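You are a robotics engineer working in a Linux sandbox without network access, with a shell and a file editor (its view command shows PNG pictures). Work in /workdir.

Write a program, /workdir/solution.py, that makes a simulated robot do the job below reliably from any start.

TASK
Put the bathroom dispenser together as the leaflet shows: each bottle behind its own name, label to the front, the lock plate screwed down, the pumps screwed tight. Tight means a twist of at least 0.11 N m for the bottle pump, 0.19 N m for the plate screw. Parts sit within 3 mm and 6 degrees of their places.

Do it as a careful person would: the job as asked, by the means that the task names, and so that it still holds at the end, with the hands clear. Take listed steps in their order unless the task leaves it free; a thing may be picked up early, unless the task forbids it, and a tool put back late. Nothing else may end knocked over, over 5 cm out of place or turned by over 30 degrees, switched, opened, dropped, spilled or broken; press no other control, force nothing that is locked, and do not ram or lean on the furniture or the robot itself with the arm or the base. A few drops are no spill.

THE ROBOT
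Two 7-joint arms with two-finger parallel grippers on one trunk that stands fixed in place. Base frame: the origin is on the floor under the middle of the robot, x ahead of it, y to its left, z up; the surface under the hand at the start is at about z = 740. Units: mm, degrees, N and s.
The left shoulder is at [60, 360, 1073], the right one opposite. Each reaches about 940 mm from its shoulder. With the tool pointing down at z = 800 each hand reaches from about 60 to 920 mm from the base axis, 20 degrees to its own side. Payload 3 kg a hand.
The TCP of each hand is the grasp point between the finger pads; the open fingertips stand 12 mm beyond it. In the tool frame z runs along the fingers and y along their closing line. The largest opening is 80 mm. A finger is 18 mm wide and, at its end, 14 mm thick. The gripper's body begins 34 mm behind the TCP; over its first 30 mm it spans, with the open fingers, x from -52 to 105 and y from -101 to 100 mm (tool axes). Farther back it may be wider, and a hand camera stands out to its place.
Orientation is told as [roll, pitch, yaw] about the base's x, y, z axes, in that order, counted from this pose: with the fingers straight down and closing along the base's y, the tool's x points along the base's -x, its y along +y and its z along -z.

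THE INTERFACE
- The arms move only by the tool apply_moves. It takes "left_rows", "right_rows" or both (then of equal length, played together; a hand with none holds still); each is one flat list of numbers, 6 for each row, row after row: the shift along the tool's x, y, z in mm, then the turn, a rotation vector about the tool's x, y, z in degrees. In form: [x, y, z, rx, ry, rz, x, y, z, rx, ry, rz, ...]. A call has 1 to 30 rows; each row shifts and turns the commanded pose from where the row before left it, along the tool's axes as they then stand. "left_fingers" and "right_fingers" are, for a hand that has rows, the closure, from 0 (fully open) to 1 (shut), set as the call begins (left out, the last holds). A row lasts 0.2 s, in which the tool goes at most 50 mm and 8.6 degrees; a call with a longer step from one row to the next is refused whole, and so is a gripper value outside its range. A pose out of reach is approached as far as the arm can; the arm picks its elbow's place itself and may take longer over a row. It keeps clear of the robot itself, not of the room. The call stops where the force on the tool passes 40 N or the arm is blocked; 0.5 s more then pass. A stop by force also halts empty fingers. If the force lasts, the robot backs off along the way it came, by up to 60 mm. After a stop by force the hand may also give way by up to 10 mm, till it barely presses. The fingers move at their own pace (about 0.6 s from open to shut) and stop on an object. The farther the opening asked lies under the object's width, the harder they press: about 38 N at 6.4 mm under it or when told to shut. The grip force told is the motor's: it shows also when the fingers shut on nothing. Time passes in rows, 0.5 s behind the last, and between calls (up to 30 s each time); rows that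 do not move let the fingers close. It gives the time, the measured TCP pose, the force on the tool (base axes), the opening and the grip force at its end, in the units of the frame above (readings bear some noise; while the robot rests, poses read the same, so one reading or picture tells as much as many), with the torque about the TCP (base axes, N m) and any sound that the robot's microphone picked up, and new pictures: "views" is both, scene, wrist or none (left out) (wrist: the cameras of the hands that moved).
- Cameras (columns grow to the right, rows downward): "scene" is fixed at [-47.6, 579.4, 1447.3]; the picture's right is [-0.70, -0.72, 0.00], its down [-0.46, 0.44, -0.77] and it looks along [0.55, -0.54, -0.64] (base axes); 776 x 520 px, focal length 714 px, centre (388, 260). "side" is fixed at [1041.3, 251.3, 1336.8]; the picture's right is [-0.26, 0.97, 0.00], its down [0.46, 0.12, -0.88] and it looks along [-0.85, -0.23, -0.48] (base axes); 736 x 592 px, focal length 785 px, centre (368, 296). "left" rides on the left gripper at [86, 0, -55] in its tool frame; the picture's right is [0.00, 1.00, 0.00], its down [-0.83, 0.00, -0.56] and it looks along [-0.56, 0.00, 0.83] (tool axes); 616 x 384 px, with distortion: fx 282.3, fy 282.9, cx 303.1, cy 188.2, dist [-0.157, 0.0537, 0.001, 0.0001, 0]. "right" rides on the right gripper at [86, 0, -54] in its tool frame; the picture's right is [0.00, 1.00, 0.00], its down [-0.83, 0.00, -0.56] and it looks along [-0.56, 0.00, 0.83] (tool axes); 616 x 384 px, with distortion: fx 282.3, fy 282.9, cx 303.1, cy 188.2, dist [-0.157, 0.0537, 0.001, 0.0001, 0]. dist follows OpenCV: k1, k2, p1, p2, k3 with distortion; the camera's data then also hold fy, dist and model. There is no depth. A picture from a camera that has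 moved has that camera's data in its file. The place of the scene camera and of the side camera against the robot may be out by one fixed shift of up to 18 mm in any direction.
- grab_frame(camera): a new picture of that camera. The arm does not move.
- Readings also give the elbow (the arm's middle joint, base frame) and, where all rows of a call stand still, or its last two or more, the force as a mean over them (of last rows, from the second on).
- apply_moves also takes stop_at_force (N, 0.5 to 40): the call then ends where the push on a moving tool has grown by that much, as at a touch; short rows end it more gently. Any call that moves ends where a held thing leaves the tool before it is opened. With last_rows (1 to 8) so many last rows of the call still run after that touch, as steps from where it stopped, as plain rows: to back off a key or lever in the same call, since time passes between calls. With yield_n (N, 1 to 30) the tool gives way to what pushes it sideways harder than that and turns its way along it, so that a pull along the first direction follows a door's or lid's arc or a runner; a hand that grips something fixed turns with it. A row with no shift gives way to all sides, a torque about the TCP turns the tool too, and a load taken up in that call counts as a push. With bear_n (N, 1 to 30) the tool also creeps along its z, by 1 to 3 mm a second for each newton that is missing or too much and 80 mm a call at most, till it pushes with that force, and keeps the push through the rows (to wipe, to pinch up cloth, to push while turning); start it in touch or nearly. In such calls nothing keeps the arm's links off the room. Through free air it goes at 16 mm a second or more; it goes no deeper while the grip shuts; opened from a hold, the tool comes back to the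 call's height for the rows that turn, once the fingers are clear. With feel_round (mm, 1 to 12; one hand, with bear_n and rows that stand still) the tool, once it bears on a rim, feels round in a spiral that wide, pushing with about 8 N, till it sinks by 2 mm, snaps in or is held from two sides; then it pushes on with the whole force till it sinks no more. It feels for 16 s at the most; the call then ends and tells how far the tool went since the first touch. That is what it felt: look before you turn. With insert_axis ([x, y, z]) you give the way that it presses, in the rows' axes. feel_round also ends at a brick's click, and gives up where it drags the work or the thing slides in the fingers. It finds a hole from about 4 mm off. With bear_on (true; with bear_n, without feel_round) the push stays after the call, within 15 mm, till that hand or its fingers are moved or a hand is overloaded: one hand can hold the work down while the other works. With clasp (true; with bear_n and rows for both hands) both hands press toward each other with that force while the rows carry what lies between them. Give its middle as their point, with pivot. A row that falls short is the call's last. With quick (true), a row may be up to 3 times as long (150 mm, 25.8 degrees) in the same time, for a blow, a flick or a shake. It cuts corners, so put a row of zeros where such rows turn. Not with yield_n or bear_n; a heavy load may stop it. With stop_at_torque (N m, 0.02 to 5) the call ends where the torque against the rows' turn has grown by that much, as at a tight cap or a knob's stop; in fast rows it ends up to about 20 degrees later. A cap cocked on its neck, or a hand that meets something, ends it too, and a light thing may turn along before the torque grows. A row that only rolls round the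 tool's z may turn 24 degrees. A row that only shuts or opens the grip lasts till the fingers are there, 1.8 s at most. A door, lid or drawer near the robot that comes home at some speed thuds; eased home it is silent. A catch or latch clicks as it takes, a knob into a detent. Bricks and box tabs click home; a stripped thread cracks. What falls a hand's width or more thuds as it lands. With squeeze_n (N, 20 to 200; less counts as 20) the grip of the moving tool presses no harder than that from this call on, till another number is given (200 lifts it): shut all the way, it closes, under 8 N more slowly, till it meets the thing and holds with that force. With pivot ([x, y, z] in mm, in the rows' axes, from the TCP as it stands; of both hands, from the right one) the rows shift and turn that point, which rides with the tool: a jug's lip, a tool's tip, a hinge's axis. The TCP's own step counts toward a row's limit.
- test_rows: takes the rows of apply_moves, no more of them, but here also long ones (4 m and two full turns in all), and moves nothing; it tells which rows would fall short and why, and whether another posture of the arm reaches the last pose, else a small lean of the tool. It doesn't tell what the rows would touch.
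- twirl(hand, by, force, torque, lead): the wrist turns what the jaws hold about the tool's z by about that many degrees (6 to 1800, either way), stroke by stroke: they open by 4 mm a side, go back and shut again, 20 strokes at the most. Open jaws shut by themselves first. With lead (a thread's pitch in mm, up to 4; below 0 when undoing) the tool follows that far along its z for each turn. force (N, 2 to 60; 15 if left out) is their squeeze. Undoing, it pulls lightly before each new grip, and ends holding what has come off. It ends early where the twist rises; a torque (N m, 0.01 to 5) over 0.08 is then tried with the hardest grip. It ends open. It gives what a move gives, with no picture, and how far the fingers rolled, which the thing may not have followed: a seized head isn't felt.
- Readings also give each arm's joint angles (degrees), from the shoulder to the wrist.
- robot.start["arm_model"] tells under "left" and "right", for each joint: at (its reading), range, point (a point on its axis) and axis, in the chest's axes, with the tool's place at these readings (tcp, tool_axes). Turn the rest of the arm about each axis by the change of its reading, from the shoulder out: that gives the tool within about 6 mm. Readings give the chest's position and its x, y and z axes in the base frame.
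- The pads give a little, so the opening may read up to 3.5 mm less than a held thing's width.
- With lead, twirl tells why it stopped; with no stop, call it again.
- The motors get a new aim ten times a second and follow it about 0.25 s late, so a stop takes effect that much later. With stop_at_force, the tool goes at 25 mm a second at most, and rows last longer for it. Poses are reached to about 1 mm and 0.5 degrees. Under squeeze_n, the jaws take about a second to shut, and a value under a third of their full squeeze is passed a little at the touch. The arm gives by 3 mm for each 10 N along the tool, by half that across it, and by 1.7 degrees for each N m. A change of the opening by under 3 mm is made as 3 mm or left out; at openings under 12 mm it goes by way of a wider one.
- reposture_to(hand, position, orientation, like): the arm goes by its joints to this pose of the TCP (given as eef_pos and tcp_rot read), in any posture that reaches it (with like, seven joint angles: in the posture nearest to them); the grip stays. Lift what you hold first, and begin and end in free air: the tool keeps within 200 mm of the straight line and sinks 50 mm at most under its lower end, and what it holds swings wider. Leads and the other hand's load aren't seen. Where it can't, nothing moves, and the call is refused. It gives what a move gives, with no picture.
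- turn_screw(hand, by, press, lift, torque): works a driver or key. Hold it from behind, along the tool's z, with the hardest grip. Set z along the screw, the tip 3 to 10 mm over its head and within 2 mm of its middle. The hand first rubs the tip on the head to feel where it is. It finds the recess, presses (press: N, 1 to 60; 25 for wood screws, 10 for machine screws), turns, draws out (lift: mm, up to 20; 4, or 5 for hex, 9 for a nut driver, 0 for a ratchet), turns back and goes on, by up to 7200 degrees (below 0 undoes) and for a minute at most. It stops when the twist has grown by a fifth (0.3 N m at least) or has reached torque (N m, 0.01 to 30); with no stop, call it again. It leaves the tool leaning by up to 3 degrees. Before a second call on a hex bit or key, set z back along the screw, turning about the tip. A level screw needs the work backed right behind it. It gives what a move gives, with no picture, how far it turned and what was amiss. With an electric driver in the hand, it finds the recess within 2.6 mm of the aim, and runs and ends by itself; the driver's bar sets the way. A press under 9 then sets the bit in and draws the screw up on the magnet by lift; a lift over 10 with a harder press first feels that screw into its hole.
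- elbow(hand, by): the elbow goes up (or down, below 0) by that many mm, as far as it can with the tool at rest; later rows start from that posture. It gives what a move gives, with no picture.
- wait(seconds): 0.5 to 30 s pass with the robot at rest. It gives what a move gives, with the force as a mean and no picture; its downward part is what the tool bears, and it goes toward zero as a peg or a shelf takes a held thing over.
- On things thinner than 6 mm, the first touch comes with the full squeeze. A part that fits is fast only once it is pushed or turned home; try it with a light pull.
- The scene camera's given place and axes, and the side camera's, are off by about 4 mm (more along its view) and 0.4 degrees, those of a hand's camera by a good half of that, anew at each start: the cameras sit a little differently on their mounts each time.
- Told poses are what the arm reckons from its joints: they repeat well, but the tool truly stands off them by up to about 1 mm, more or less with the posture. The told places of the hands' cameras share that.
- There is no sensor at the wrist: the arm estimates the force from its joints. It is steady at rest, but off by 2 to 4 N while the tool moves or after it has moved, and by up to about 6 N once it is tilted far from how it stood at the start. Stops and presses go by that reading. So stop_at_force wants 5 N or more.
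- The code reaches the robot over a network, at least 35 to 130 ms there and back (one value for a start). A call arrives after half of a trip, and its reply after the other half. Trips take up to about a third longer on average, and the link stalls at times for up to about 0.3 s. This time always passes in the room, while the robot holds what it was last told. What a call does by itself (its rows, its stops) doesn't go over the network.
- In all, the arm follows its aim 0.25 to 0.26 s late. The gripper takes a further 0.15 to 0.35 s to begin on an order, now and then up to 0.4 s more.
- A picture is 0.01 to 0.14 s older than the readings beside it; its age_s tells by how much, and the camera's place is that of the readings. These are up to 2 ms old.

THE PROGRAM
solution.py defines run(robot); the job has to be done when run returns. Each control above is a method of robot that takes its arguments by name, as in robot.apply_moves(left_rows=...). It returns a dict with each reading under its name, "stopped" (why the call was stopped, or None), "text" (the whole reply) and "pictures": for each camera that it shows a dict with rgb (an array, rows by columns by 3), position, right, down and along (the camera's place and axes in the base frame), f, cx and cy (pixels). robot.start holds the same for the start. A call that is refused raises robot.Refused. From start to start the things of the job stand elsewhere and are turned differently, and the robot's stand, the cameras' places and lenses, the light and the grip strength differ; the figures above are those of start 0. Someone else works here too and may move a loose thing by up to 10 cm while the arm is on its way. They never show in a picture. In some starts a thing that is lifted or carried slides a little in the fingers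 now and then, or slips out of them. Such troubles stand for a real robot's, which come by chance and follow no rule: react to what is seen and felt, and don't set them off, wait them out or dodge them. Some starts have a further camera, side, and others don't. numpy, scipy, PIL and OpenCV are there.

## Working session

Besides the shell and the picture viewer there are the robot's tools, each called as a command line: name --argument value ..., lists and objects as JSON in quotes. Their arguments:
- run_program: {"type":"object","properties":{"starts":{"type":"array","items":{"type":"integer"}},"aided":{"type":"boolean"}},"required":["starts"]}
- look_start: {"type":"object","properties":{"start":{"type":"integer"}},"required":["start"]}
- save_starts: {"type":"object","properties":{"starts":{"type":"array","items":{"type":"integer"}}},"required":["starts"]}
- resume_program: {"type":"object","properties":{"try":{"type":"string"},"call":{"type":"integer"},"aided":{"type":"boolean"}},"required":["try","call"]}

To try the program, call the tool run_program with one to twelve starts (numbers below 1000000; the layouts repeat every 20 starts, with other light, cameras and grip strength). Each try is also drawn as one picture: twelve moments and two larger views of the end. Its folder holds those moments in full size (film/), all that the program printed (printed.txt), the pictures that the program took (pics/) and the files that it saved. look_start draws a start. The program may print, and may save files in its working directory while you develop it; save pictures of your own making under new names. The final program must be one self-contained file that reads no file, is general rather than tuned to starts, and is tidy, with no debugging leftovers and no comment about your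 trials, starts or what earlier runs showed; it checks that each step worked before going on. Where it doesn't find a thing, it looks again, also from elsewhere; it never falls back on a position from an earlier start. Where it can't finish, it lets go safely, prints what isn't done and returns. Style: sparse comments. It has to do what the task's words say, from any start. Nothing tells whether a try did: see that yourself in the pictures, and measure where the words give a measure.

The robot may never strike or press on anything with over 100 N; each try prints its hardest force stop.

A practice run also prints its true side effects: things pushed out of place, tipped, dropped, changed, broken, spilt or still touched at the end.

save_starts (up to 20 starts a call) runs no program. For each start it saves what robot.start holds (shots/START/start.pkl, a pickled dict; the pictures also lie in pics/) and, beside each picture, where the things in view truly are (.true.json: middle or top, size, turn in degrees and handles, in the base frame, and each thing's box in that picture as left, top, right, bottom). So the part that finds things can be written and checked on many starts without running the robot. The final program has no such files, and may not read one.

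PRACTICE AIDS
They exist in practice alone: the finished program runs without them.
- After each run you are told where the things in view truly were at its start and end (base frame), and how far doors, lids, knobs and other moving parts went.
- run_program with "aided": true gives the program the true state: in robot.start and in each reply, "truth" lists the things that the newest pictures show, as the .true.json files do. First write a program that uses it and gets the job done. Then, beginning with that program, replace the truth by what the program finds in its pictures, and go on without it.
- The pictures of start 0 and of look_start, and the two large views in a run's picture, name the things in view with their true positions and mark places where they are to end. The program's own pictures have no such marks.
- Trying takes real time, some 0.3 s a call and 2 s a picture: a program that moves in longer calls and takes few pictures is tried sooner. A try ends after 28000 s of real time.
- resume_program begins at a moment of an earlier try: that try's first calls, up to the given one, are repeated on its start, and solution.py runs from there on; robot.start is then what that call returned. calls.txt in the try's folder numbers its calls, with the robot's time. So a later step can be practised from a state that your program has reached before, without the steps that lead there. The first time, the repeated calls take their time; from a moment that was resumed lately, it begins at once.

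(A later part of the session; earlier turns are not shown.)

View /workdir/viz/scene0.png

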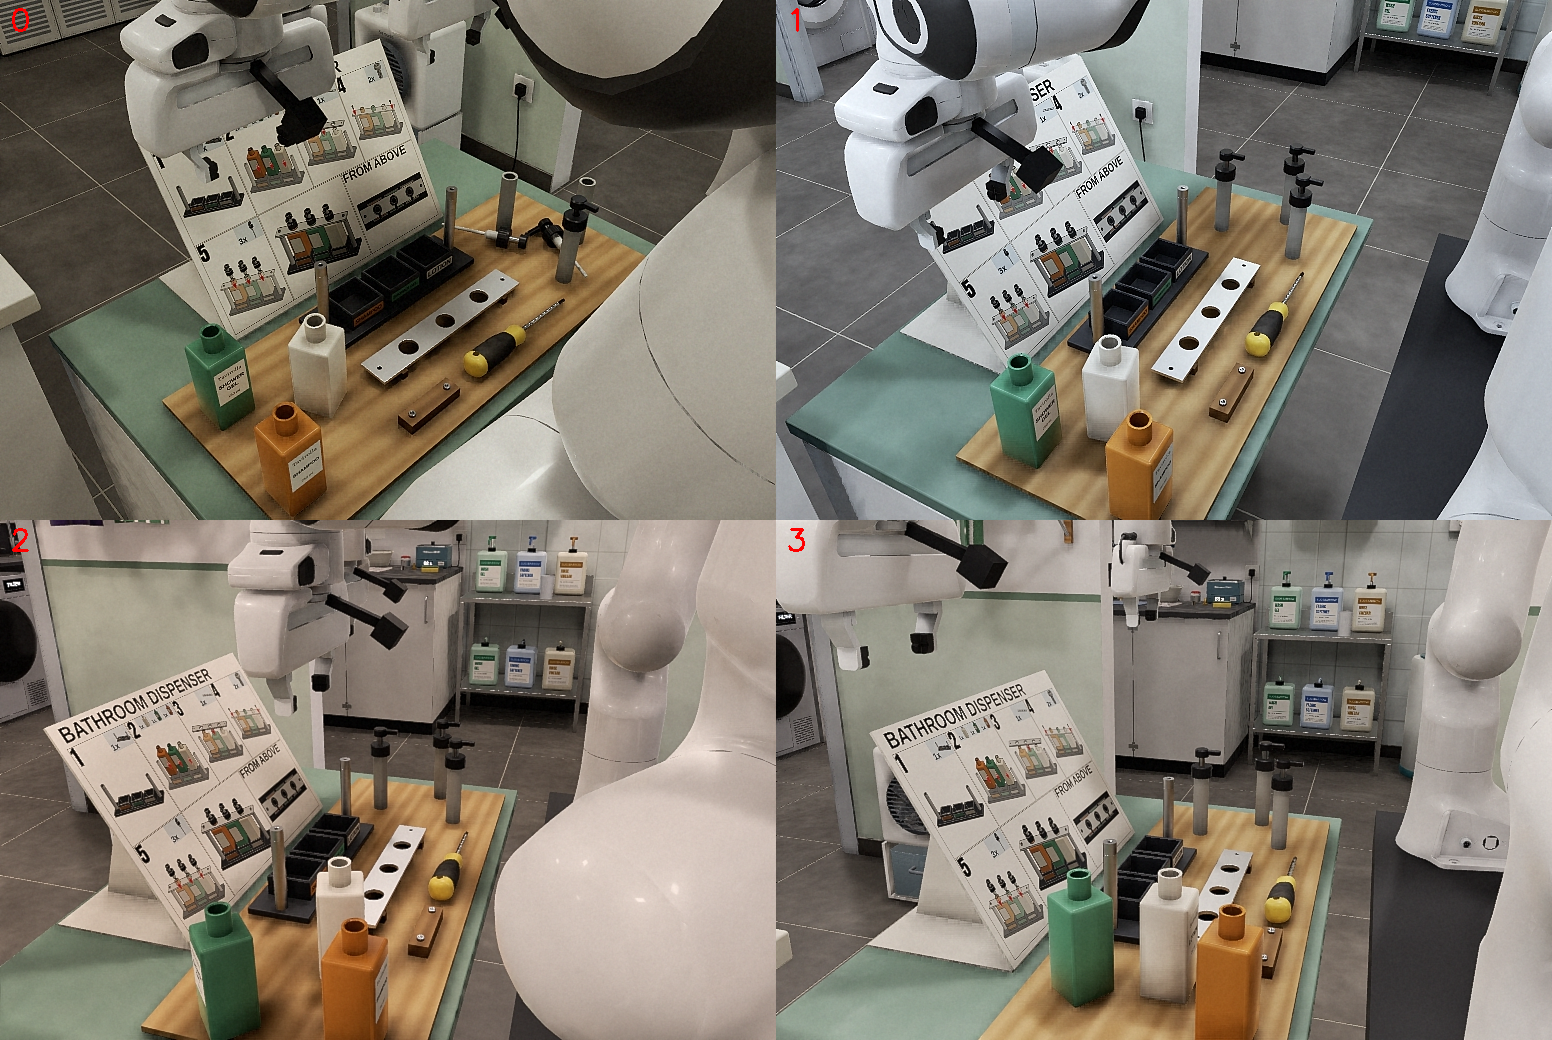

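View /workdir/viz/scene4.png

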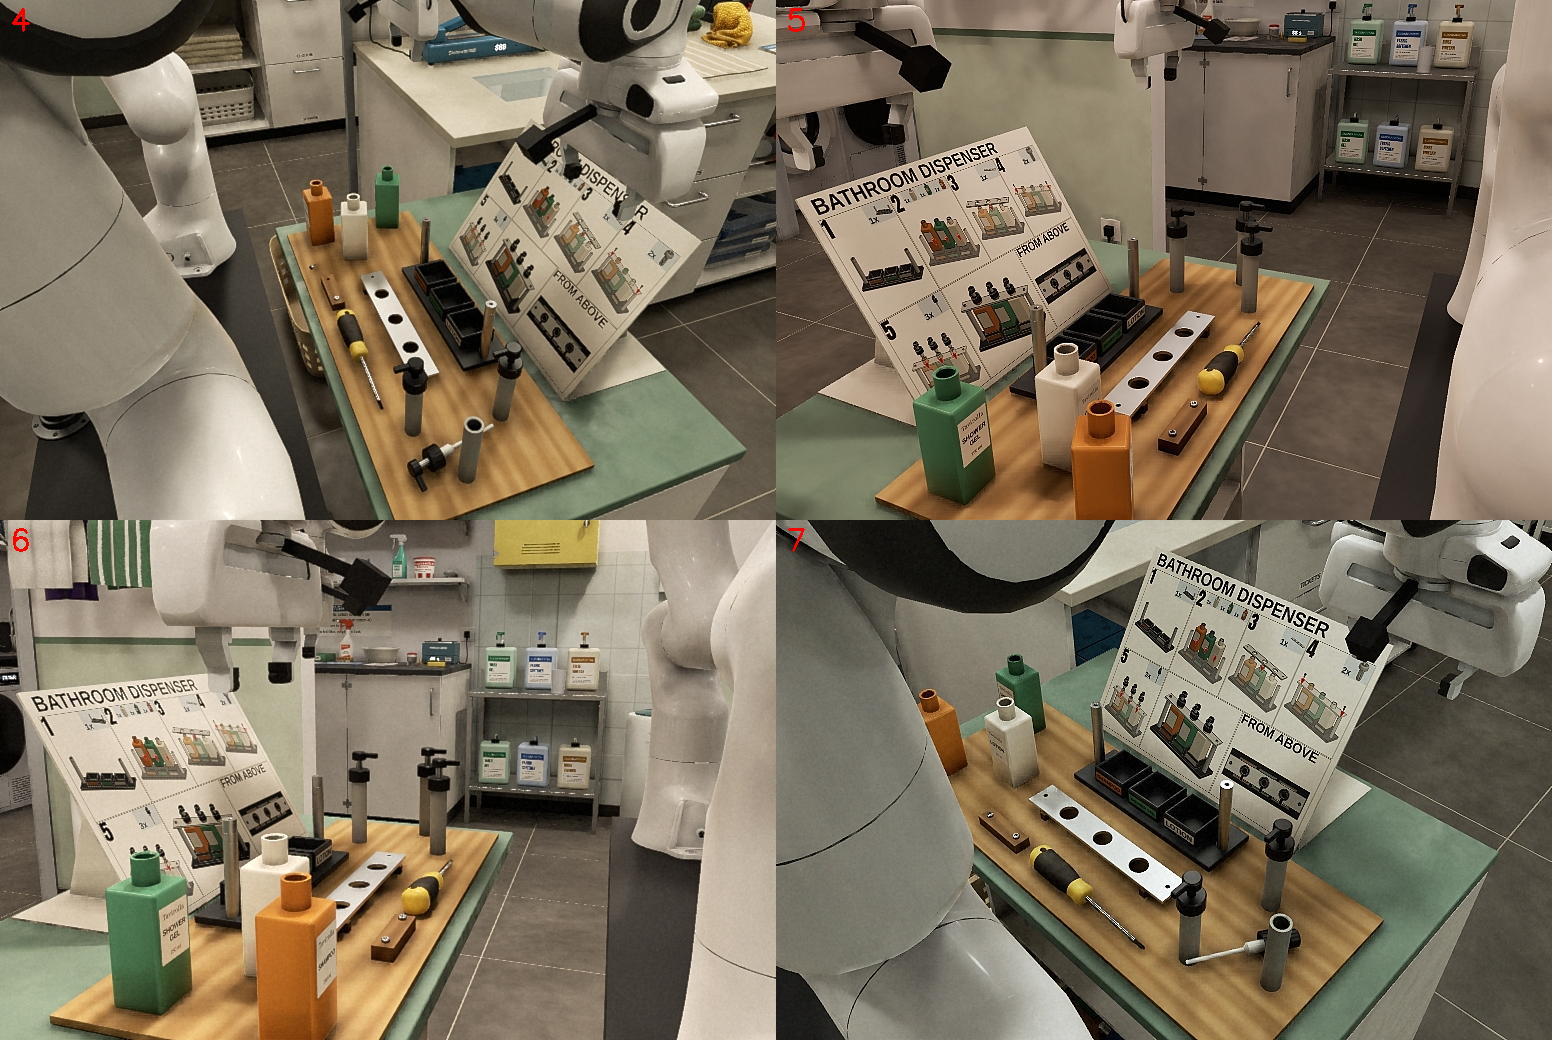

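View /workdir/viz/scene8.png

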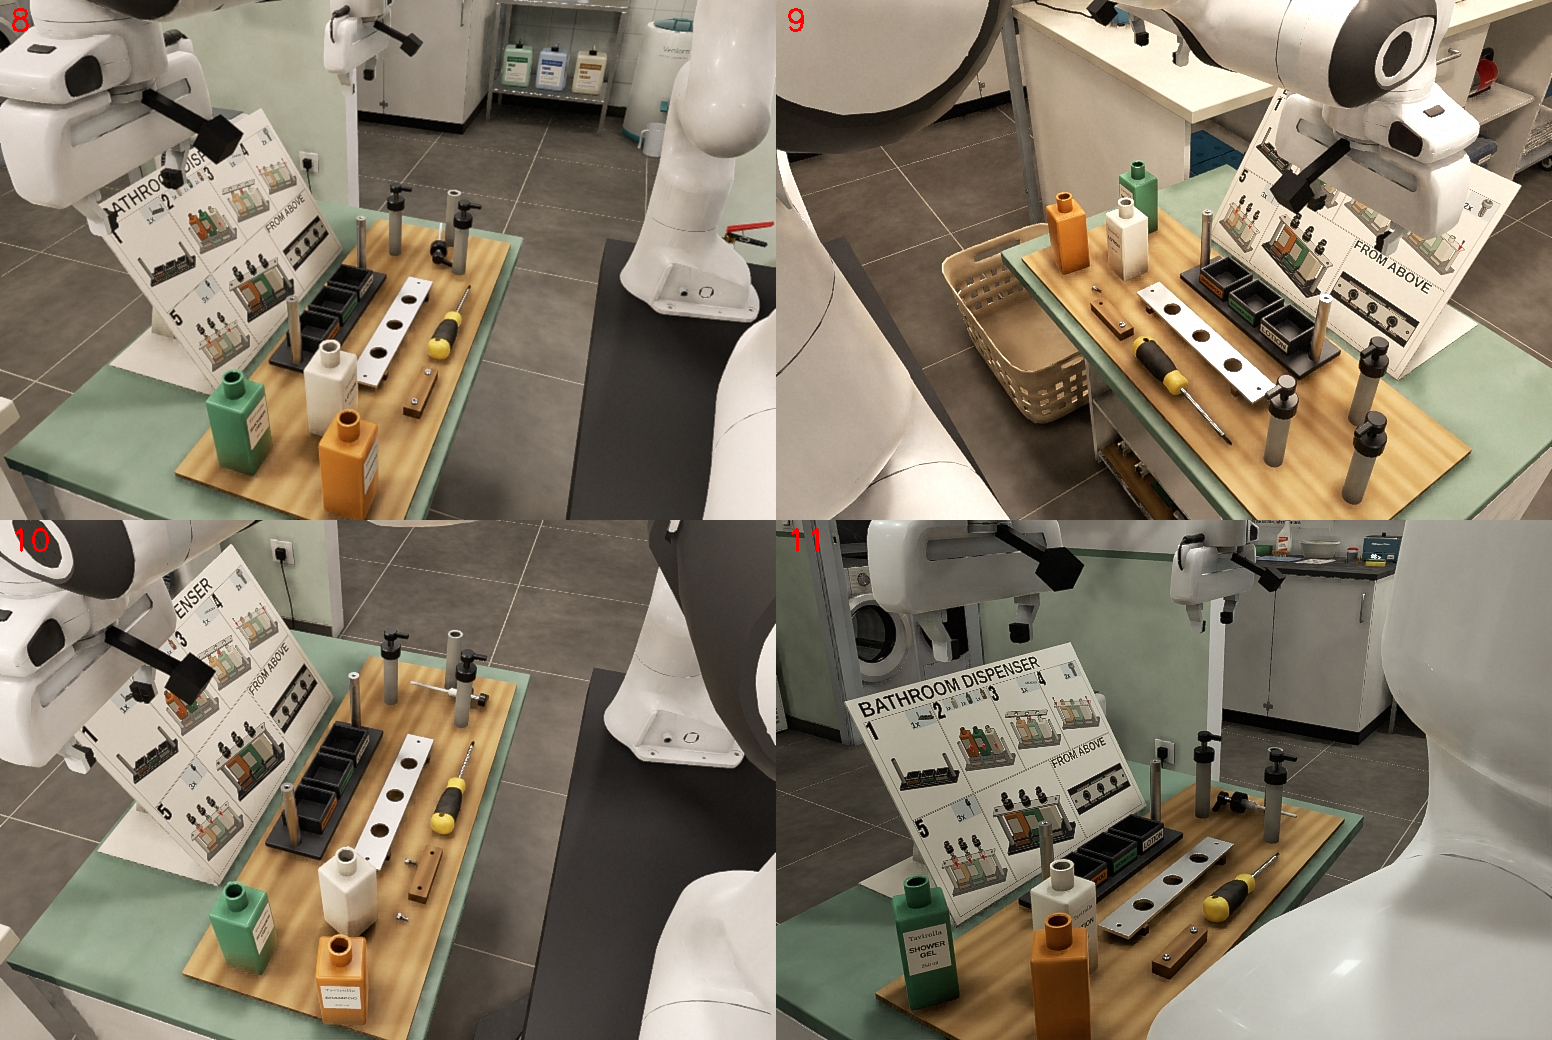

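```bash
mkdir -p /workdir/dev; cd /workdir; cat > dev/base0.py <<'EOF'
import numpy as np, cv2, pickle
from scipy.spatial.transform import Rotation as Rot
DOWN = np.diag([-1.0, 1.0, -1.0])
def ori(roll=0, pitch=0, yaw=0):
    return Rot.from_euler("xyz", [roll, pitch, yaw], degrees=True).as_matrix() @ DOWN
class Bot:
    def __init__(s, robot):
        s.r = robot; s.last = robot.start; s.n = 0
    def pose(s, h):
        return np.array(s.last[h + "_eef_pos"], float), ori(*s.last[h + "_tcp_rot"])
    def rows(s, p0, R0, p1, R1, step=45, turn=8):
        rv = Rot.from_matrix(R0.T @ R1).as_rotvec(degrees=True)
        n = max(1, int(np.ceil(max(np.linalg.norm(p1 - p0) / step, np.linalg.norm(rv) / turn))))
        out = []; R = R0; dR = Rot.from_rotvec(rv / n, degrees=True).as_matrix()
        for i in range(n):
            out.append(list(R.T @ (p1 - p0) / n) + list(rv / n)); R = R @ dR
        return out
    def play(s, h, rows, **kw):
        for i in range(0, len(rows), 30):
            s.last = s.r.apply_moves(**{h + "_rows": [float(v) for r in rows[i:i + 30] for v in r]}, **kw)
            if s.last["stopped"]:
                print("STOPPED", s.last["stopped"]); break
        return s.last
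    def go(s, h, p, R=None, step=45, turn=8, **kw):
        p0, R0 = s.pose(h)
        R = R0 if R is None else R
        s.play(h, s.rows(p0, R0, np.array(p, float), R, step, turn), **kw)
        p1, R1 = s.pose(h)
        print("go", h, np.round(p, 1), "err", np.round(p1 - p, 1), np.round(Rot.from_matrix(R1 @ R.T).as_rotvec(degrees=True), 1), "F", s.last[h + "_wrist_force"], "q", s.last[h + "_joint angles"], "t", s.last["time"])
        return s.last
    def grip(s, h, c, **kw):
        return s.play(h, [[0] * 6], **{h + "_fingers": c}, **kw)
    def shot(s, cam, name):
        r = s.r.grab_frame(camera=cam)
        pic = r["pictures"][cam]
        pickle.dump(dict(pic=dict(pic), truth=r.get("truth"), last={k: v for k, v in s.last.items() if k not in ("pictures",)}), open(f"{name}.pkl", "wb"))
        return pic
    def look(s, h, at, dist, pitch, yaw, name):
        R = ori(0, pitch, yaw)
        along = R @ np.array([-0.5629, 0, 0.8265])
        cam = np.array(at, float) - along * dist
        s.go(h, cam - R @ np.array([86, 0, -55.0]), R)
        return s.shot(h, name)
EOF
cat > dev/e1.py <<'EOF'
def run(robot):
    b = Bot(robot)
    print([k for k in dir(robot) if not k.startswith("_")])
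    b.go("right", [450, -350, 1100])
    print(b.last)
    # leaflet
    b.go("left", [450, 160, 1089], ori())
    b.look("left", [690, 160, 930], 200, -20, 0, "leaf1")
    b.look("left", [690, 50, 930], 200, -20, 0, "leaf2")
    b.look("left", [690, -50, 930], 200, -20, 0, "leaf3")
    b.go("left", [450, -50, 1000])
    b.look("left", [625, -50, 810], 230, -10, 0, "leaf4")
    b.look("left", [625, 50, 810], 230, -10, 0, "leaf5")
    b.look("left", [625, 160, 810], 230, -10, 0, "leaf6")
    b.look("left", [513, 50, 780], 230, -10, 0, "holder_f")
    b.go("left", [420, 50, 1000])
    b.look("left", [490, 50, 780], 260, 34, 0, "holder_t")
    b.look("left", [408, 50, 760], 240, 34, 0, "plate_t")
    b.look("left", [328, 120, 760], 240, 34, 0, "screws_t")
    b.look("left", [430, 300, 800], 270, 34, 0, "bottles_t")
    b.go("left", [430, 350, 1050], ori())
    b.look("right", [420, -170, 800], 250, 34, 0, "pumps_t")
    b.look("right", [351, -155, 870], 150, 0, 0, "pump_f")
    b.look("right", [351, -155, 870], 150, 0, 60, "pump_f2")
    b.go("right", [420, -200, 1000])
    b.look("right", [501, -145, 765], 230, 34, 0, "pump_l")
EOF
cat dev/base0.py dev/e1.py > solution.py
```

```text
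(no output)
```

run_program --starts '[0]' --aided true

```text
start 0: the program ran to its end; ended at 35 s after 36 calls; force stops 0; side effects: none; picture: runs/002_start0/film.png
truly, at the start (base frame, mm): shampoo dispenser bottle middle [353.0, 350.0, 817.0], turned -90.0 degrees; shower gel dispenser bottle middle [498.0, 340.0, 817.0], turned -90.0 degrees; lotion dispenser bottle middle [431.0, 248.0, 817.0], turned 115.0 degrees; lock plate middle [408.0, 50.0, 764.0], turned -90.0 degrees; bottle pump middle [351.0, -155.0, 823.0], turned -90.0 degrees; bottle pump middle [391.0, -191.0, 764.0], turned 63.0 degrees; bottle pump middle [501.0, -145.0, 765.0], turned -65.0 degrees; plate screw middle [328.0, 195.0, 762.0], turned -90.0 degrees; plate screw middle [328.0, 135.0, 762.0], turned -90.0 degrees; dispenser leaflet middle [690.0, 59.0, 873.0], turned -90.0 degrees; dispenser holder middle [513.0, 50.0, 811.0], turned -90.0 degrees; dispenser job board middle [428.0, 50.0, 800.0], turned -90.0 degrees; cross screwdriver middle [328.0, -10.0, 765.0], turned -90.0 degrees
truly, at the end (base frame, mm): shampoo dispenser bottle middle [353.0, 350.0, 817.0], turned -90.0 degrees; shower gel dispenser bottle middle [498.0, 340.0, 817.0], turned -90.0 degrees; lotion dispenser bottle middle [431.0, 248.0, 817.0], turned 115.0 degrees; lock plate middle [408.0, 50.0, 764.0], turned -90.0 degrees; bottle pump middle [351.0, -155.0, 823.0], turned -90.0 degrees; bottle pump middle [391.0, -191.0, 764.0], turned 63.0 degrees; bottle pump middle [501.0, -145.0, 765.0], turned -65.0 degrees; plate screw middle [328.0, 195.0, 762.0], turned -90.0 degrees; plate screw middle [328.0, 135.0, 762.0], turned -90.0 degrees; dispenser holder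 middle [513.0, 50.0, 811.0], turned -90.0 degrees; dispenser leaflet middle [690.0, 59.0, 873.0], turned -90.0 degrees; dispenser job board middle [428.0, 50.0, 800.0], turned -90.0 degrees; cross screwdriver middle [328.0, -10.0, 765.0], turned -90.0 degrees
7, -15.2, 31.6, 31.4] t 4.7
go left [ 627.3   50.  1024.6] err [ 0.7  0.9 -0.5] [-0.   0.1  0.2] F [0.5, 1.2, 1.3] q [12.6, 13.0, 18.0, 114.7, -22.9, 37.6, 46.3] t 6.0
go left [ 627.3  -50.  1024.6] err [0.5 0.6 0.1] [-0.   0.1  0.3] F [0.3, 2.5, 2.2] q [21.3, 22.7, 18.6, 100.4, -27.5, 45.2, 55.3] t 7.2
go left [ 450  -50 1000] err [-0.6  1.  -1.5] [ 0.  -0.7 -0.3] F [0.1, 2.5, 1.6] q [26.4, 3.3, 22.4, 130.1, -28.7, 36.4, 70.4] t 8.8
go left [558.7 -50.  935.5] err [-0.1 -0.1 -0.3] [ 0.   0.5 -0.1] F [0.3, 1.5, 0.5] q [21.6, 24.0, 20.1, 110.3, -21.4, 41.5, 54.9] t 9.9
go left [558.7  50.  935.5] err [-0.3 -0.5  0. ] [-0.  -0.3 -0.2] F [-0.1, 0.4, 1.3] q [13.6, 14.3, 19.1, 124.8, -18.1, 34.0, 45.9] t 11.1
go left [558.7 160.  935.5] err [-0.1 -1.   0.2] [-0.1  0.1  0.2] F [0.7, 0.7, 0.2] q [5.3, 6.6, 16.8, 135.6, -11.4, 29.3, 31.6] t 13.1
go left [446.7  50.  905.5] err [ 1.   1.1 -0.5] [-0.1  0.1  0.2] F [-0.1, 0.7, 0.4] q [16.0, 5.3, 22.3, 142.8, -19.0, 25.6, 55.0] t 15.3
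go left [ 420   50 1000] err [-1.   0.   0.1] [0. 0. 0.] F [1.3, 3.0, 1.4] q [18.4, -11.2, 24.0, 143.8, -3.3, 39.0, 44.9] t 16.6
go left [529.4  50.  946.3] err [ 0.4 -0.3 -0.1] [ 0.1  0.  -0.1] F [-0.2, 0.0, 0.6] q [11.0, 29.9, 20.2, 96.1, 6.9, 85.2, 28.9] t 19.1
go left [447.5  50.  906.3] err [-0.4  0.5  0.2] [ 0.1 -0.1  0. ] F [0.0, -0.3, 0.3] q [11.5, 21.9, 22.2, 115.5, 10.6, 73.1, 28.6] t 20.3
go left [367.5 120.  906.3] err [-0.6  0.5 -0.5] [ 0.  -0.1  0.1] F [0.3, 0.0, -0.8] q [8.2, 6.0, 22.5, 137.3, 15.8, 67.6, 21.3] t 21.5
go left [469.3 300.  976.3] err [ 1.3 -2.3  0.1] [ 0.2 -0.1 -0.1] F [0.8, -0.6, -0.3] q [-3.4, 5.1, 10.5, 125.0, 3.0, 83.8, 6.0] t 23.9
go left [ 430  350 1050] err [ 0.1  0.9 -0.6] [-0.4  0.3 -0.2] F [1.3, 0.0, 0.4] q [-5.1, -30.2, 6.0, 151.6, 4.1, 58.9, -2.2] t 25.5
go right [ 459.4 -170.   956.3] err [-0.1  1.  -0.2] [-0.1  0.   0.1] F [0.2, 0.7, 0.1] q [20.5, 9.7, 0.1, 122.3, 11.4, 80.5, 15.5] t 27.4
go right [ 352.6 -155.   939. ] err [-0.5 -1.4  0.1] [ 0.2 -0.1 -0.4] F [0.6, -0.4, 0.6] q [26.0, -20.8, 9.8, 162.5, 5.8, 38.0, 31.0] t 29.0
go right [ 351.8 -153.6  939. ] err [ 0.7 -0.3  0.5] [0.  0.2 0.6] F [-0.8, 0.3, -0.1] q [37.5, -20.2, -2.5, 162.1, -1.2, 38.3, -24.5] t 31.3
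go right [ 420 -200 1000] err [-0.4 -0.5  0.8] [ 0.   0.1 -0.2] F [-1.3, 1.8, -0.7] q [32.3, -21.5, -8.6, 152.2, -3.9, 49.4, -33.5] t 32.5
go right [ 540.5 -145.   901.3] err [ 0.5 -0.3  0.5] [-0.3 -0.5 -0.1] F [-2.1, 0.3, -0.2] q [27.7, 27.5, -8.5, 104.5, 14.4, 80.9, 12.9] t 34.9
```

```bash
cd /workdir; ls runs/002_start0 runs/002_start0/*/; head -c 3000 runs/002_start0/printed.txt; head -5 runs/002_start0/calls.txt
```

```text
runs/002_start0:
bottles_t.pkl
calls.txt
film
film.png
holder_f.pkl
holder_t.pkl
leaf1.pkl
leaf2.pkl
leaf3.pkl
leaf4.pkl
leaf5.pkl
leaf6.pkl
pics
plate_t.pkl
printed.txt
pump_f.pkl
pump_f2.pkl
pump_l.pkl
pumps_t.pkl
screws_t.pkl
solution.py

runs/002_start0/film/:
00_0s.png
01_6s.png
02_6s.png
03_11s.png
04_17s.png
05_17s.png
06_22s.png
07_22s.png
08_27s.png
09_32s.png
10_32s.png
11_35s.png

runs/002_start0/pics/:
000_left.json
000_left.png
000_right.json
000_right.png
000_scene.json
000_scene.png
000_side.json
000_side.png
004_left.json
004_left.png
007_left.json
007_left.png
009_left.json
009_left.png
012_left.json
012_left.png
015_left.json
015_left.png
017_left.json
017_left.png
019_left.json
019_left.png
023_left.json
023_left.png
025_left.json
025_left.png
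027_left.json
027_left.png
030_left.json
030_left.png
034_right.json
034_right.png
036_right.json
036_right.png
038_right.json
038_right.png
042_right.json
042_right.png
['Refused', 'start']
go right [ 450 -350 1100] err [-1.1 -0.3  0.5] [ 0.2 -0.1  0. ] F [-0.1, 1.5, -0.6] q [11.4, -29.8, -9.0, 143.5, -4.7, 66.0, 5.5] t 2.0
{'stopped': None, 'text': "time: 2.0\nleft_eef_pos: [483.0, 268.8, 1089.2]\nleft_tcp_rot: [-0.1, 0.0, 0.1]\nleft_wrist_force: [-0.1, 1.2, 0.5]\nleft_torque: [-0.15, -0.02, -0.04]\nleft_width: 80.0\nleft_finger_force: 0.1\nleft_joint angles: [4.5, -20.9, 7.1, 137.8, 2.9, 62.9, 9.9]\nleft_elbow: [22.9, 352.9, 1397.0]\nright_eef_pos: [448.9, -350.3, 1100.5]\nright_tcp_rot: [0.2, -0.1, 0.0]\nright_wrist_force: [-0.1, 1.5, -0.6]\nright_torque: [-0.21, 0.01, -0.15]\nright_width: 80.0\nright_finger_force: 0.0\nright_joint angles: [11.4, -29.8, -9.0, 143.5, -4.7, 66.0, 5.5]\nright_elbow: [-21.9, -390.0, 1387.9]\nright joints allow a turn about the tool's z of: [170.0, -270.0]\nchest position: [0.3, 0.2, 1073.0]\nchest axes: [[1.0, -0.0001, -0.0002], [0.0001, 1.0, -0.0002], [0.0002, 0.0002, 1.0]]", 'time': 2.0, 'left_eef_pos': [483.0, 268.8, 1089.2], 'left_tcp_rot': [-0.1, 0.0, 0.1], 'left_wrist_force': [-0.1, 1.2, 0.5], 'left_torque': [-0.15, -0.02, -0.04], 'left_width': 80.0, 'left_finger_force': 0.1, 'left_joint angles': [4.5, -20.9, 7.1, 137.8, 2.9, 62.9, 9.9], 'left_elbow': [22.9, 352.9, 1397.0], 'right_eef_pos': [448.9, -350.3, 1100.5], 'right_tcp_rot': [0.2, -0.1, 0.0], 'right_wrist_force': [-0.1, 1.5, -0.6], 'right_torque': [-0.21, 0.01, -0.15], 'right_width': 80.0, 'right_finger_force': 0.0, 'right_joint angles': [11.4, -29.8, -9.0, 143.5, -4.7, 66.0, 5.5], 'right_elbow': [-21.9, -390.0, 1387.9], "right joints allow a turn about the tool's z of": [170.0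, -270.0], 'chest position': [0.3, 0.2, 1073.0], 'chest axes': [[1.0, -0.0001, -0.0002], [0.0001, 1.0, -0.0002], [0.0002, 0.0002, 1.0]], 'truth': [{'name': 'shampoo dispenser bottle', 'centre': [353.0, 350.0, 817.0], 'size': [50.0, 50.0, 134.0], 'yaw': -90.0, 'tilt': 0, 'foot_top_z': [750.0, 884.0]}, {'name': 'shower gel dispenser bottle', 'centre': [498.0, 340.0, 817.0], 'size': [50.0, 50.0, 134.0], 'yaw': -90.0, 'tilt': 0, 'foot_top_z': [750.0, 884.0]}, {'name': 'lotion dispenser bottle', 'centre': [431.0, 248.0, 817.0], 'size': [50.0, 50.0, 134.0], 'yaw': 115.0, 'tilt': 0, 'foot_top_z': [750.0, 884.0]}, {'name': 'lock plate', 'centre': [408.0, 50.0, 764.0], 'size': [268.0, 44.0, 5.0], 'yaw': -90.0, 'tilt': 0, 'foot_top_z': [762.0, 767.0]}, {'name': 'bottle pump', 'centre': [351.0, -155.0, 823.0], 'size': [33.0, 46.0, 137.0], 'yaw': -90.0, 'tilt': 0, 'foot_top_z': [755.0, 892.0]}, {'name': 'bottle pump', 'centre': [391.0, -191.0, 764.0], 'size': [33.0, 46.0, 137.0], 'yaw': 63.0, 'tilt': 90, 'foot_top_z': [739.0, 788.0]}, {'name': 'bottle pump', 'centre': [501.0, -145.0, 765.0], 'size': [33.0, 46.0, 137.0], 'yaw': -65.0, 'tilt': 90, 'foot_top_z': [744.0, 786.0]}, {'name': 'plate screw', 'centre': [328.0, 195.0, 762.0], 'size': [9.0, 9.0, 16.0], 'yaw': -90.0, 'tilt': 0, 'foot_top_z': [754.0, 770.0]}, {'name': 'plate screw', 'centre': [328.0, 131 2.0 s apply_moves
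2 3.2 s apply_moves
3 4.7 s apply_moves
4 4.8 s grab_frame
5 6.0 s apply_moves
```

```bash
cd /workdir; cat > dev/mont.py <<'EOF'
import sys,pickle,cv2,numpy as np,os
# usage: mont.py out scale cols files...   (wrist pictures are turned upright)
out,sc,cols=sys.argv[1],float(sys.argv[2]),int(sys.argv[3]); ims=[]
for f in sys.argv[4:]:
    if f.endswith('.pkl'):
        d=pickle.load(open(f,'rb')); p=d.get('pic',d); im=p['rgb'][:,:,::-1]; w='dist' in p
    else:
        im=cv2.imread(f); w=('left' in f or 'right' in f)
    if w and not os.environ.get('NOROT'): im=im[::-1,::-1]
    im=cv2.resize(np.ascontiguousarray(im),None,fx=sc,fy=sc,interpolation=cv2.INTER_CUBIC if sc>=1 else cv2.INTER_AREA)
    cv2.putText(im,os.path.basename(f)[:-4],(5,18),0,0.6,(0,0,255),2); ims.append(im)
H=max(i.shape[0] for i in ims);W=max(i.shape[1] for i in ims)
rows=(len(ims)+cols-1)//cols
M=np.zeros((rows*H,cols*W,3),np.uint8)
for k,i in enumerate(ims): M[k//cols*H:k//cols*H+i.shape[0],k%cols*W:k%cols*W+i.shape[1]]=i
cv2.imwrite(out,M)
EOF
R=runs/002_start0; python3 dev/mont.py viz/a.png 1.5 2 $R/leaf1.pkl $R/leaf3.pkl $R/leaf6.pkl $R/leaf4.pkl;  python3 dev/mont.py viz/b.png 1.5 2 $R/holder_f.pkl $R/holder_t.pkl $R/plate_t.pkl $R/screws_t.pkl; python3 dev/mont.py viz/c.png 1.5 2 $R/bottles_t.pkl $R/pumps_t.pkl $R/pump_f.pkl $R/pump_l.pkl
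```

```text
(no output)
```

View /workdir/viz/a.png

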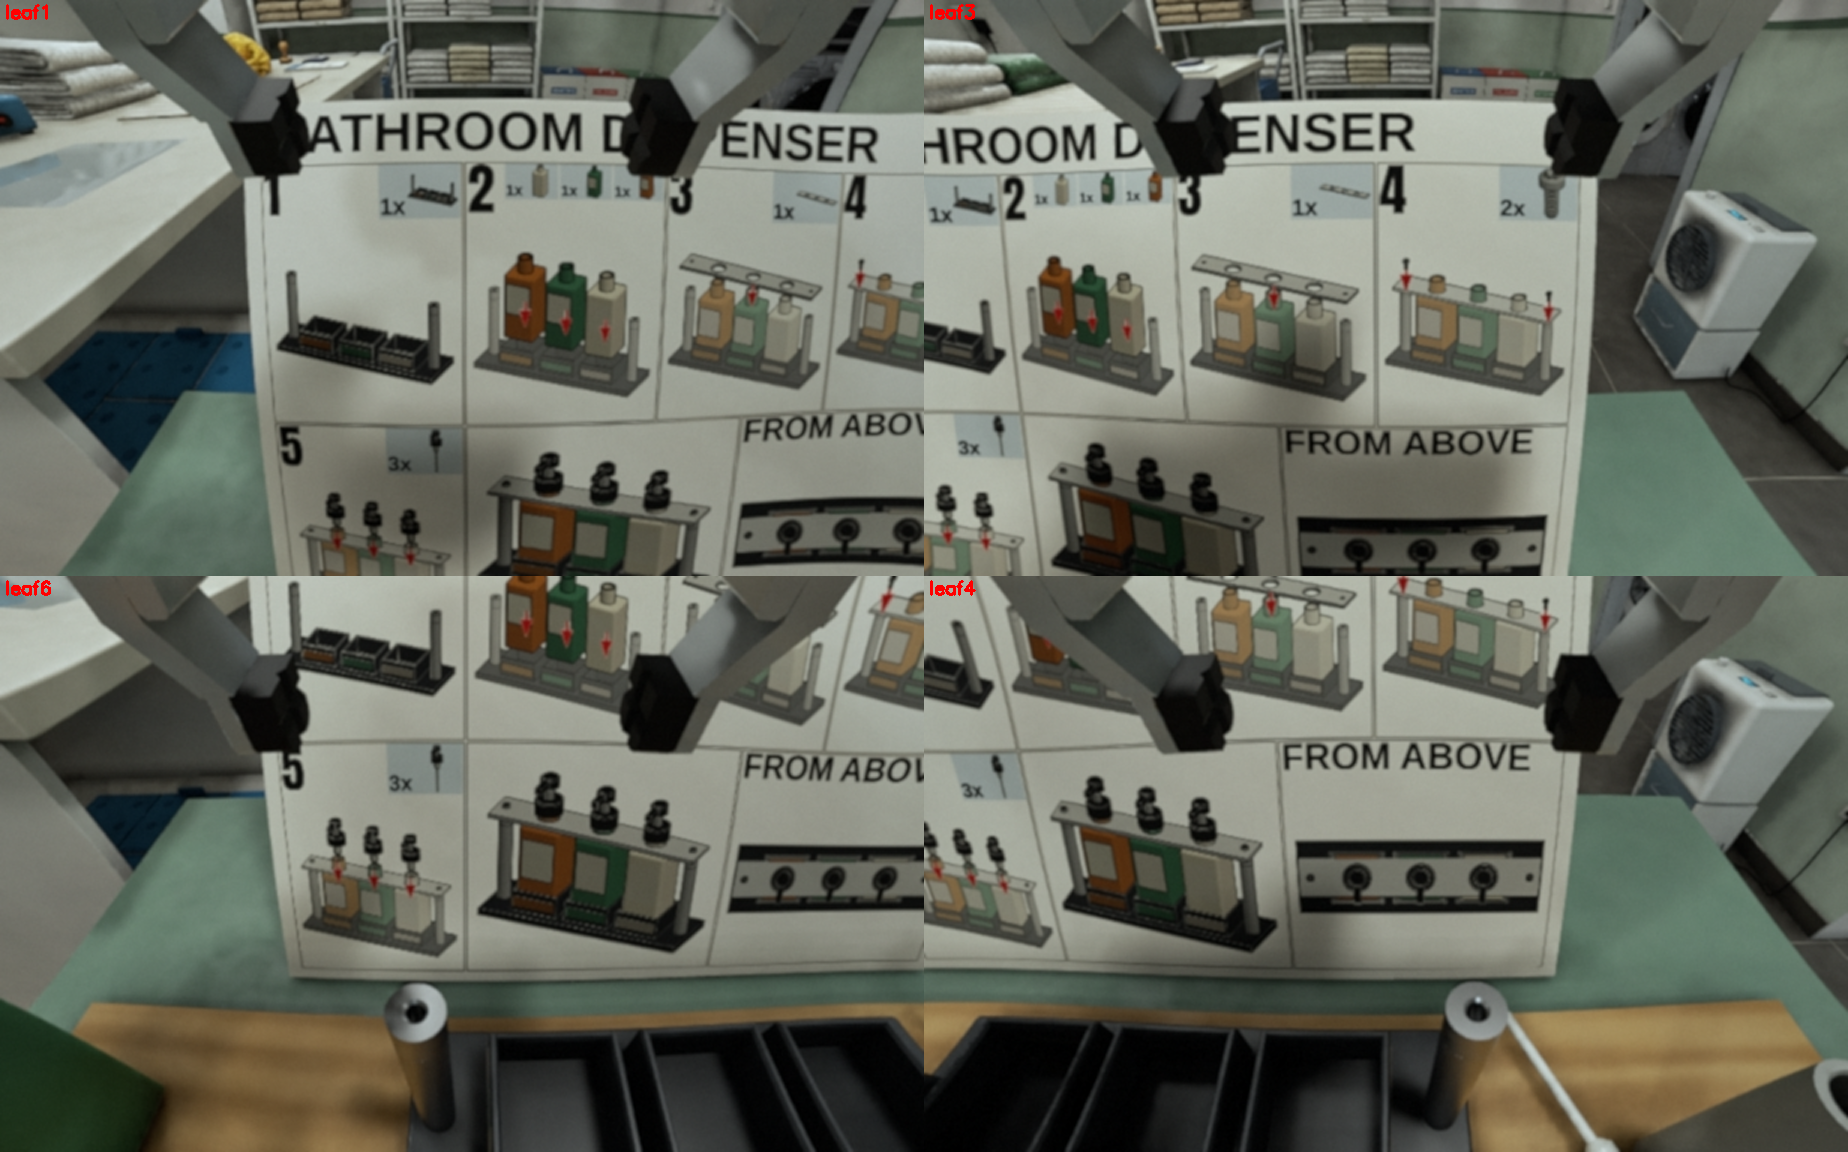

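View /workdir/viz/b.png

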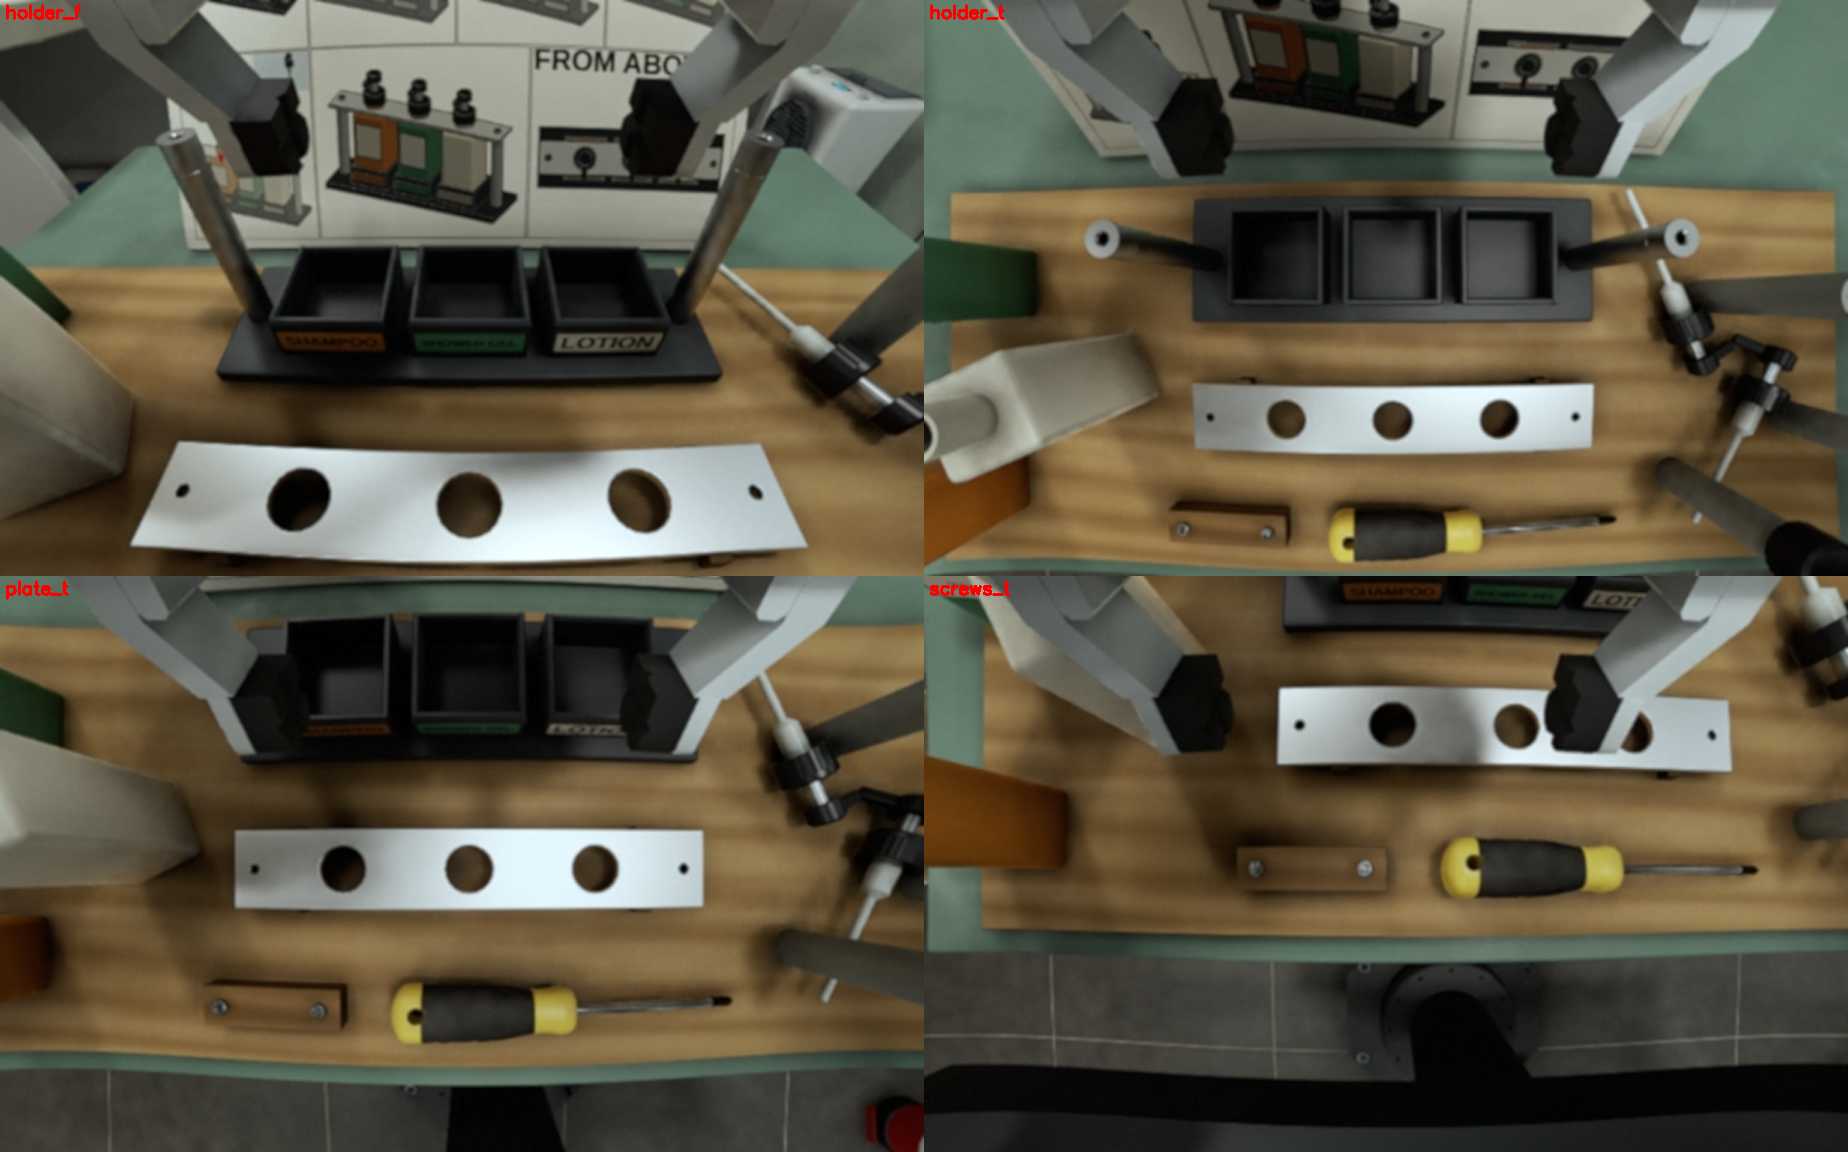

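View /workdir/viz/c.png

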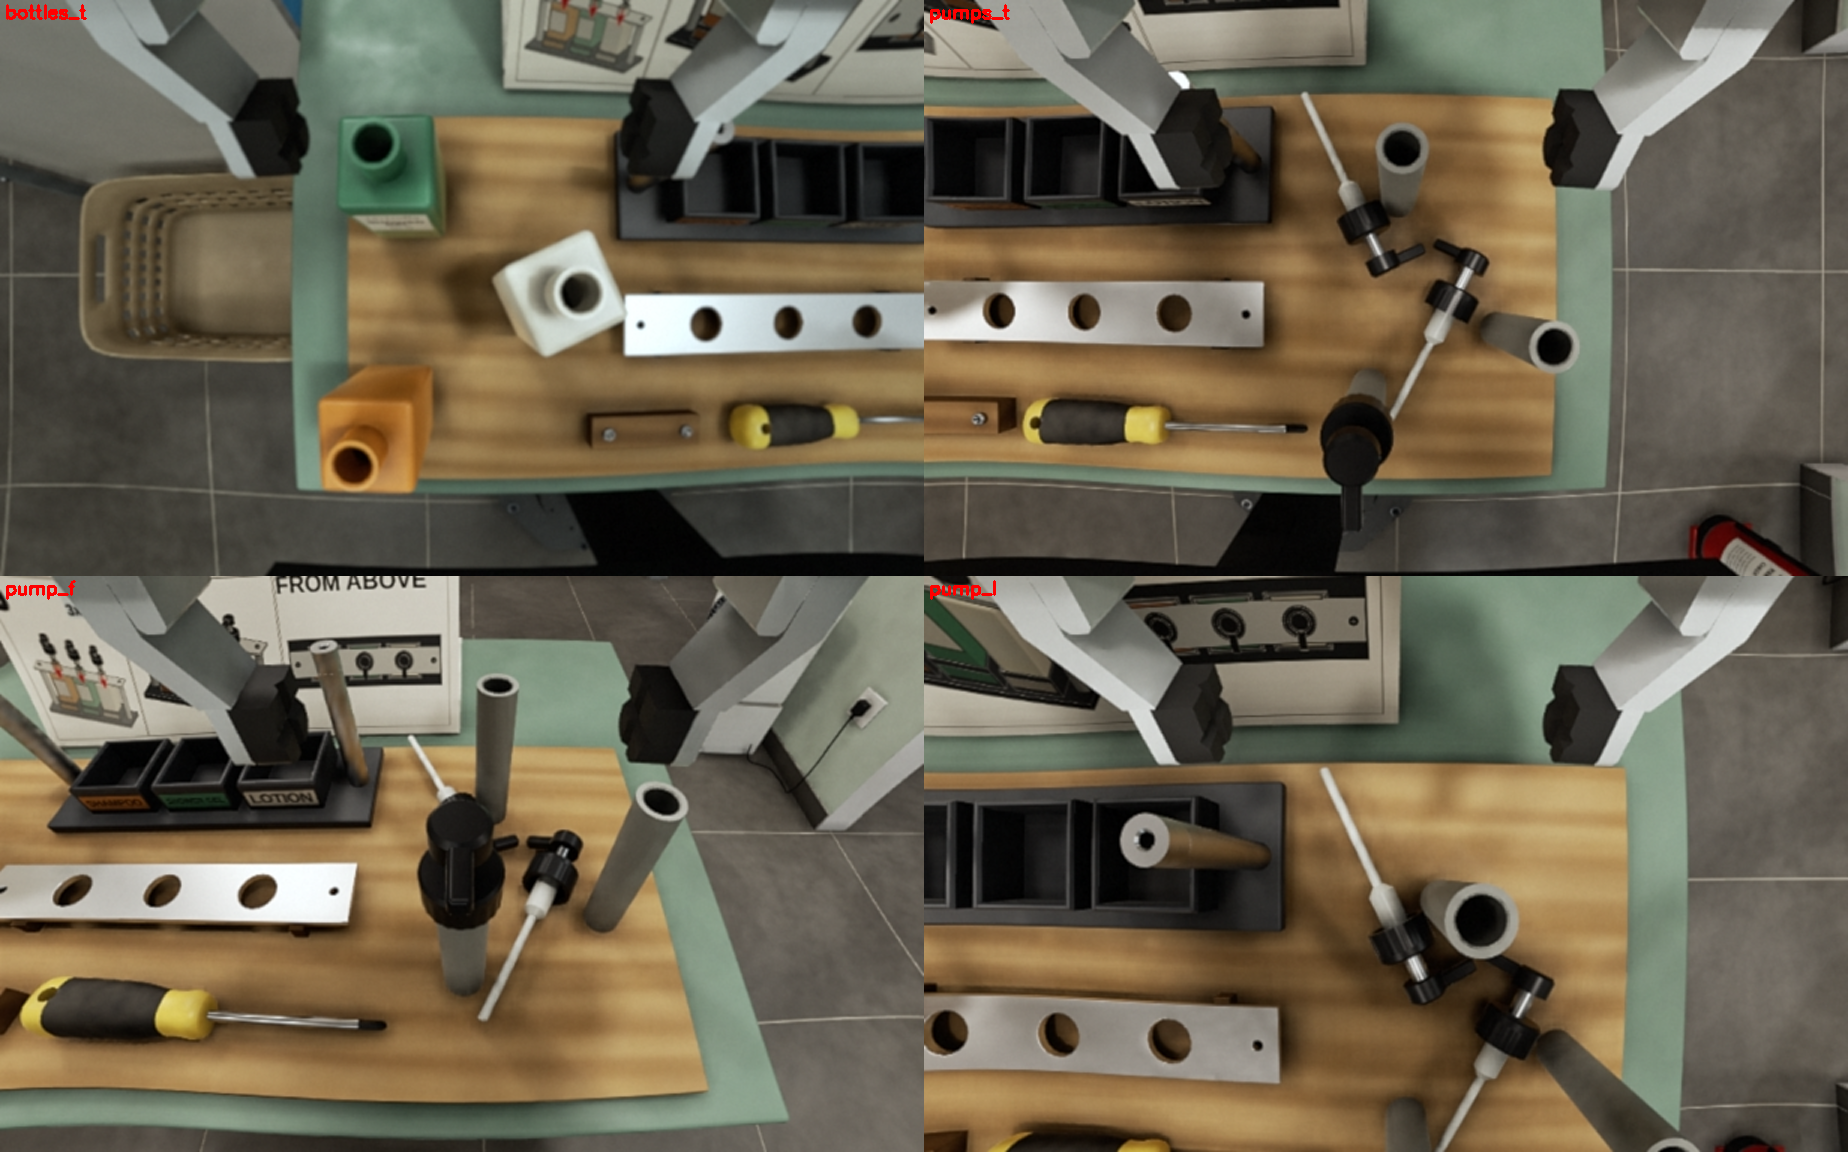

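```bash
cd /workdir; cat > dev/vt.py <<'EOF'
import numpy as np, cv2, pickle
def load(f): return pickle.load(open(f,'rb'))
def project(pic,P):
    P=np.asarray(P,float); d=P-np.asarray(pic['position'])
    z=d@np.asarray(pic['along']); x=d@np.asarray(pic['right'])/z; y=d@np.asarray(pic['down'])/z
    if 'dist' in pic:
        k1,k2,p1,p2,k3=pic['dist']; r2=x*x+y*y; g=1+k1*r2+k2*r2*r2
        x,y=x*g+2*p1*x*y+p2*(r2+2*x*x), y*g+p1*(r2+2*y*y)+2*p2*x*y
    return np.stack([pic['f']*x+pic['cx'],pic.get('fy',pic['f'])*y+pic['cy']],-1)
def plane(pic,o,eu,ev,wu,wv,res,grid=10):
    u=np.arange(-wu,wu,res); v=np.arange(-wv,wv,res)
    P=np.array(o,float)+u[None,:,None]*np.array(eu)+v[:,None,None]*np.array(ev)
    m=project(pic,P).astype(np.float32)
    im=cv2.remap(np.ascontiguousarray(pic['rgb'][:,:,::-1]),m[...,0],m[...,1],cv2.INTER_CUBIC)
    if grid:
        for a in np.arange(-(wu//grid)*grid,wu,grid):
            for b in np.arange(-(wv//grid)*grid,wv,grid):
                cv2.circle(im,(int(round((a+wu)/res)),int(round((b+wv)/res))),2 if (a==0 or b==0) else 1,(0,0,255) if (a%50==0 and b%50==0) else (255,255,0),-1)
    return im
def top(pic,o,wy,wx,res,grid=10): return plane(pic,o,(0,-1,0),(-1,0,0),wy,wx,res,grid)
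def stack(ims):
    W=max(i.shape[1] for i in ims)
    return np.vstack([np.pad(i,((0,4),(0,W-i.shape[1]),(0,0))) for i in ims])
EOF
python3 -c "
import sys; sys.path.insert(0,'dev')
from vt import *
R='runs/002_start0/'
g=lambda n: load(R+n+'.pkl')['pic']
gam=lambda im:(255*(im/255.)**0.55).astype(np.uint8)
cv2.imwrite('viz/a.png',stack([top(g('plate_t'),(408,50,767),150,30,0.2),gam(top(g('holder_t'),(513,50,788),150,45,0.2)),top(g('holder_t'),(513,50,872),150,15,0.2),top(g('screws_t'),(328,50,765),170,25,0.2)]))
"
```

```text
(no output)
```

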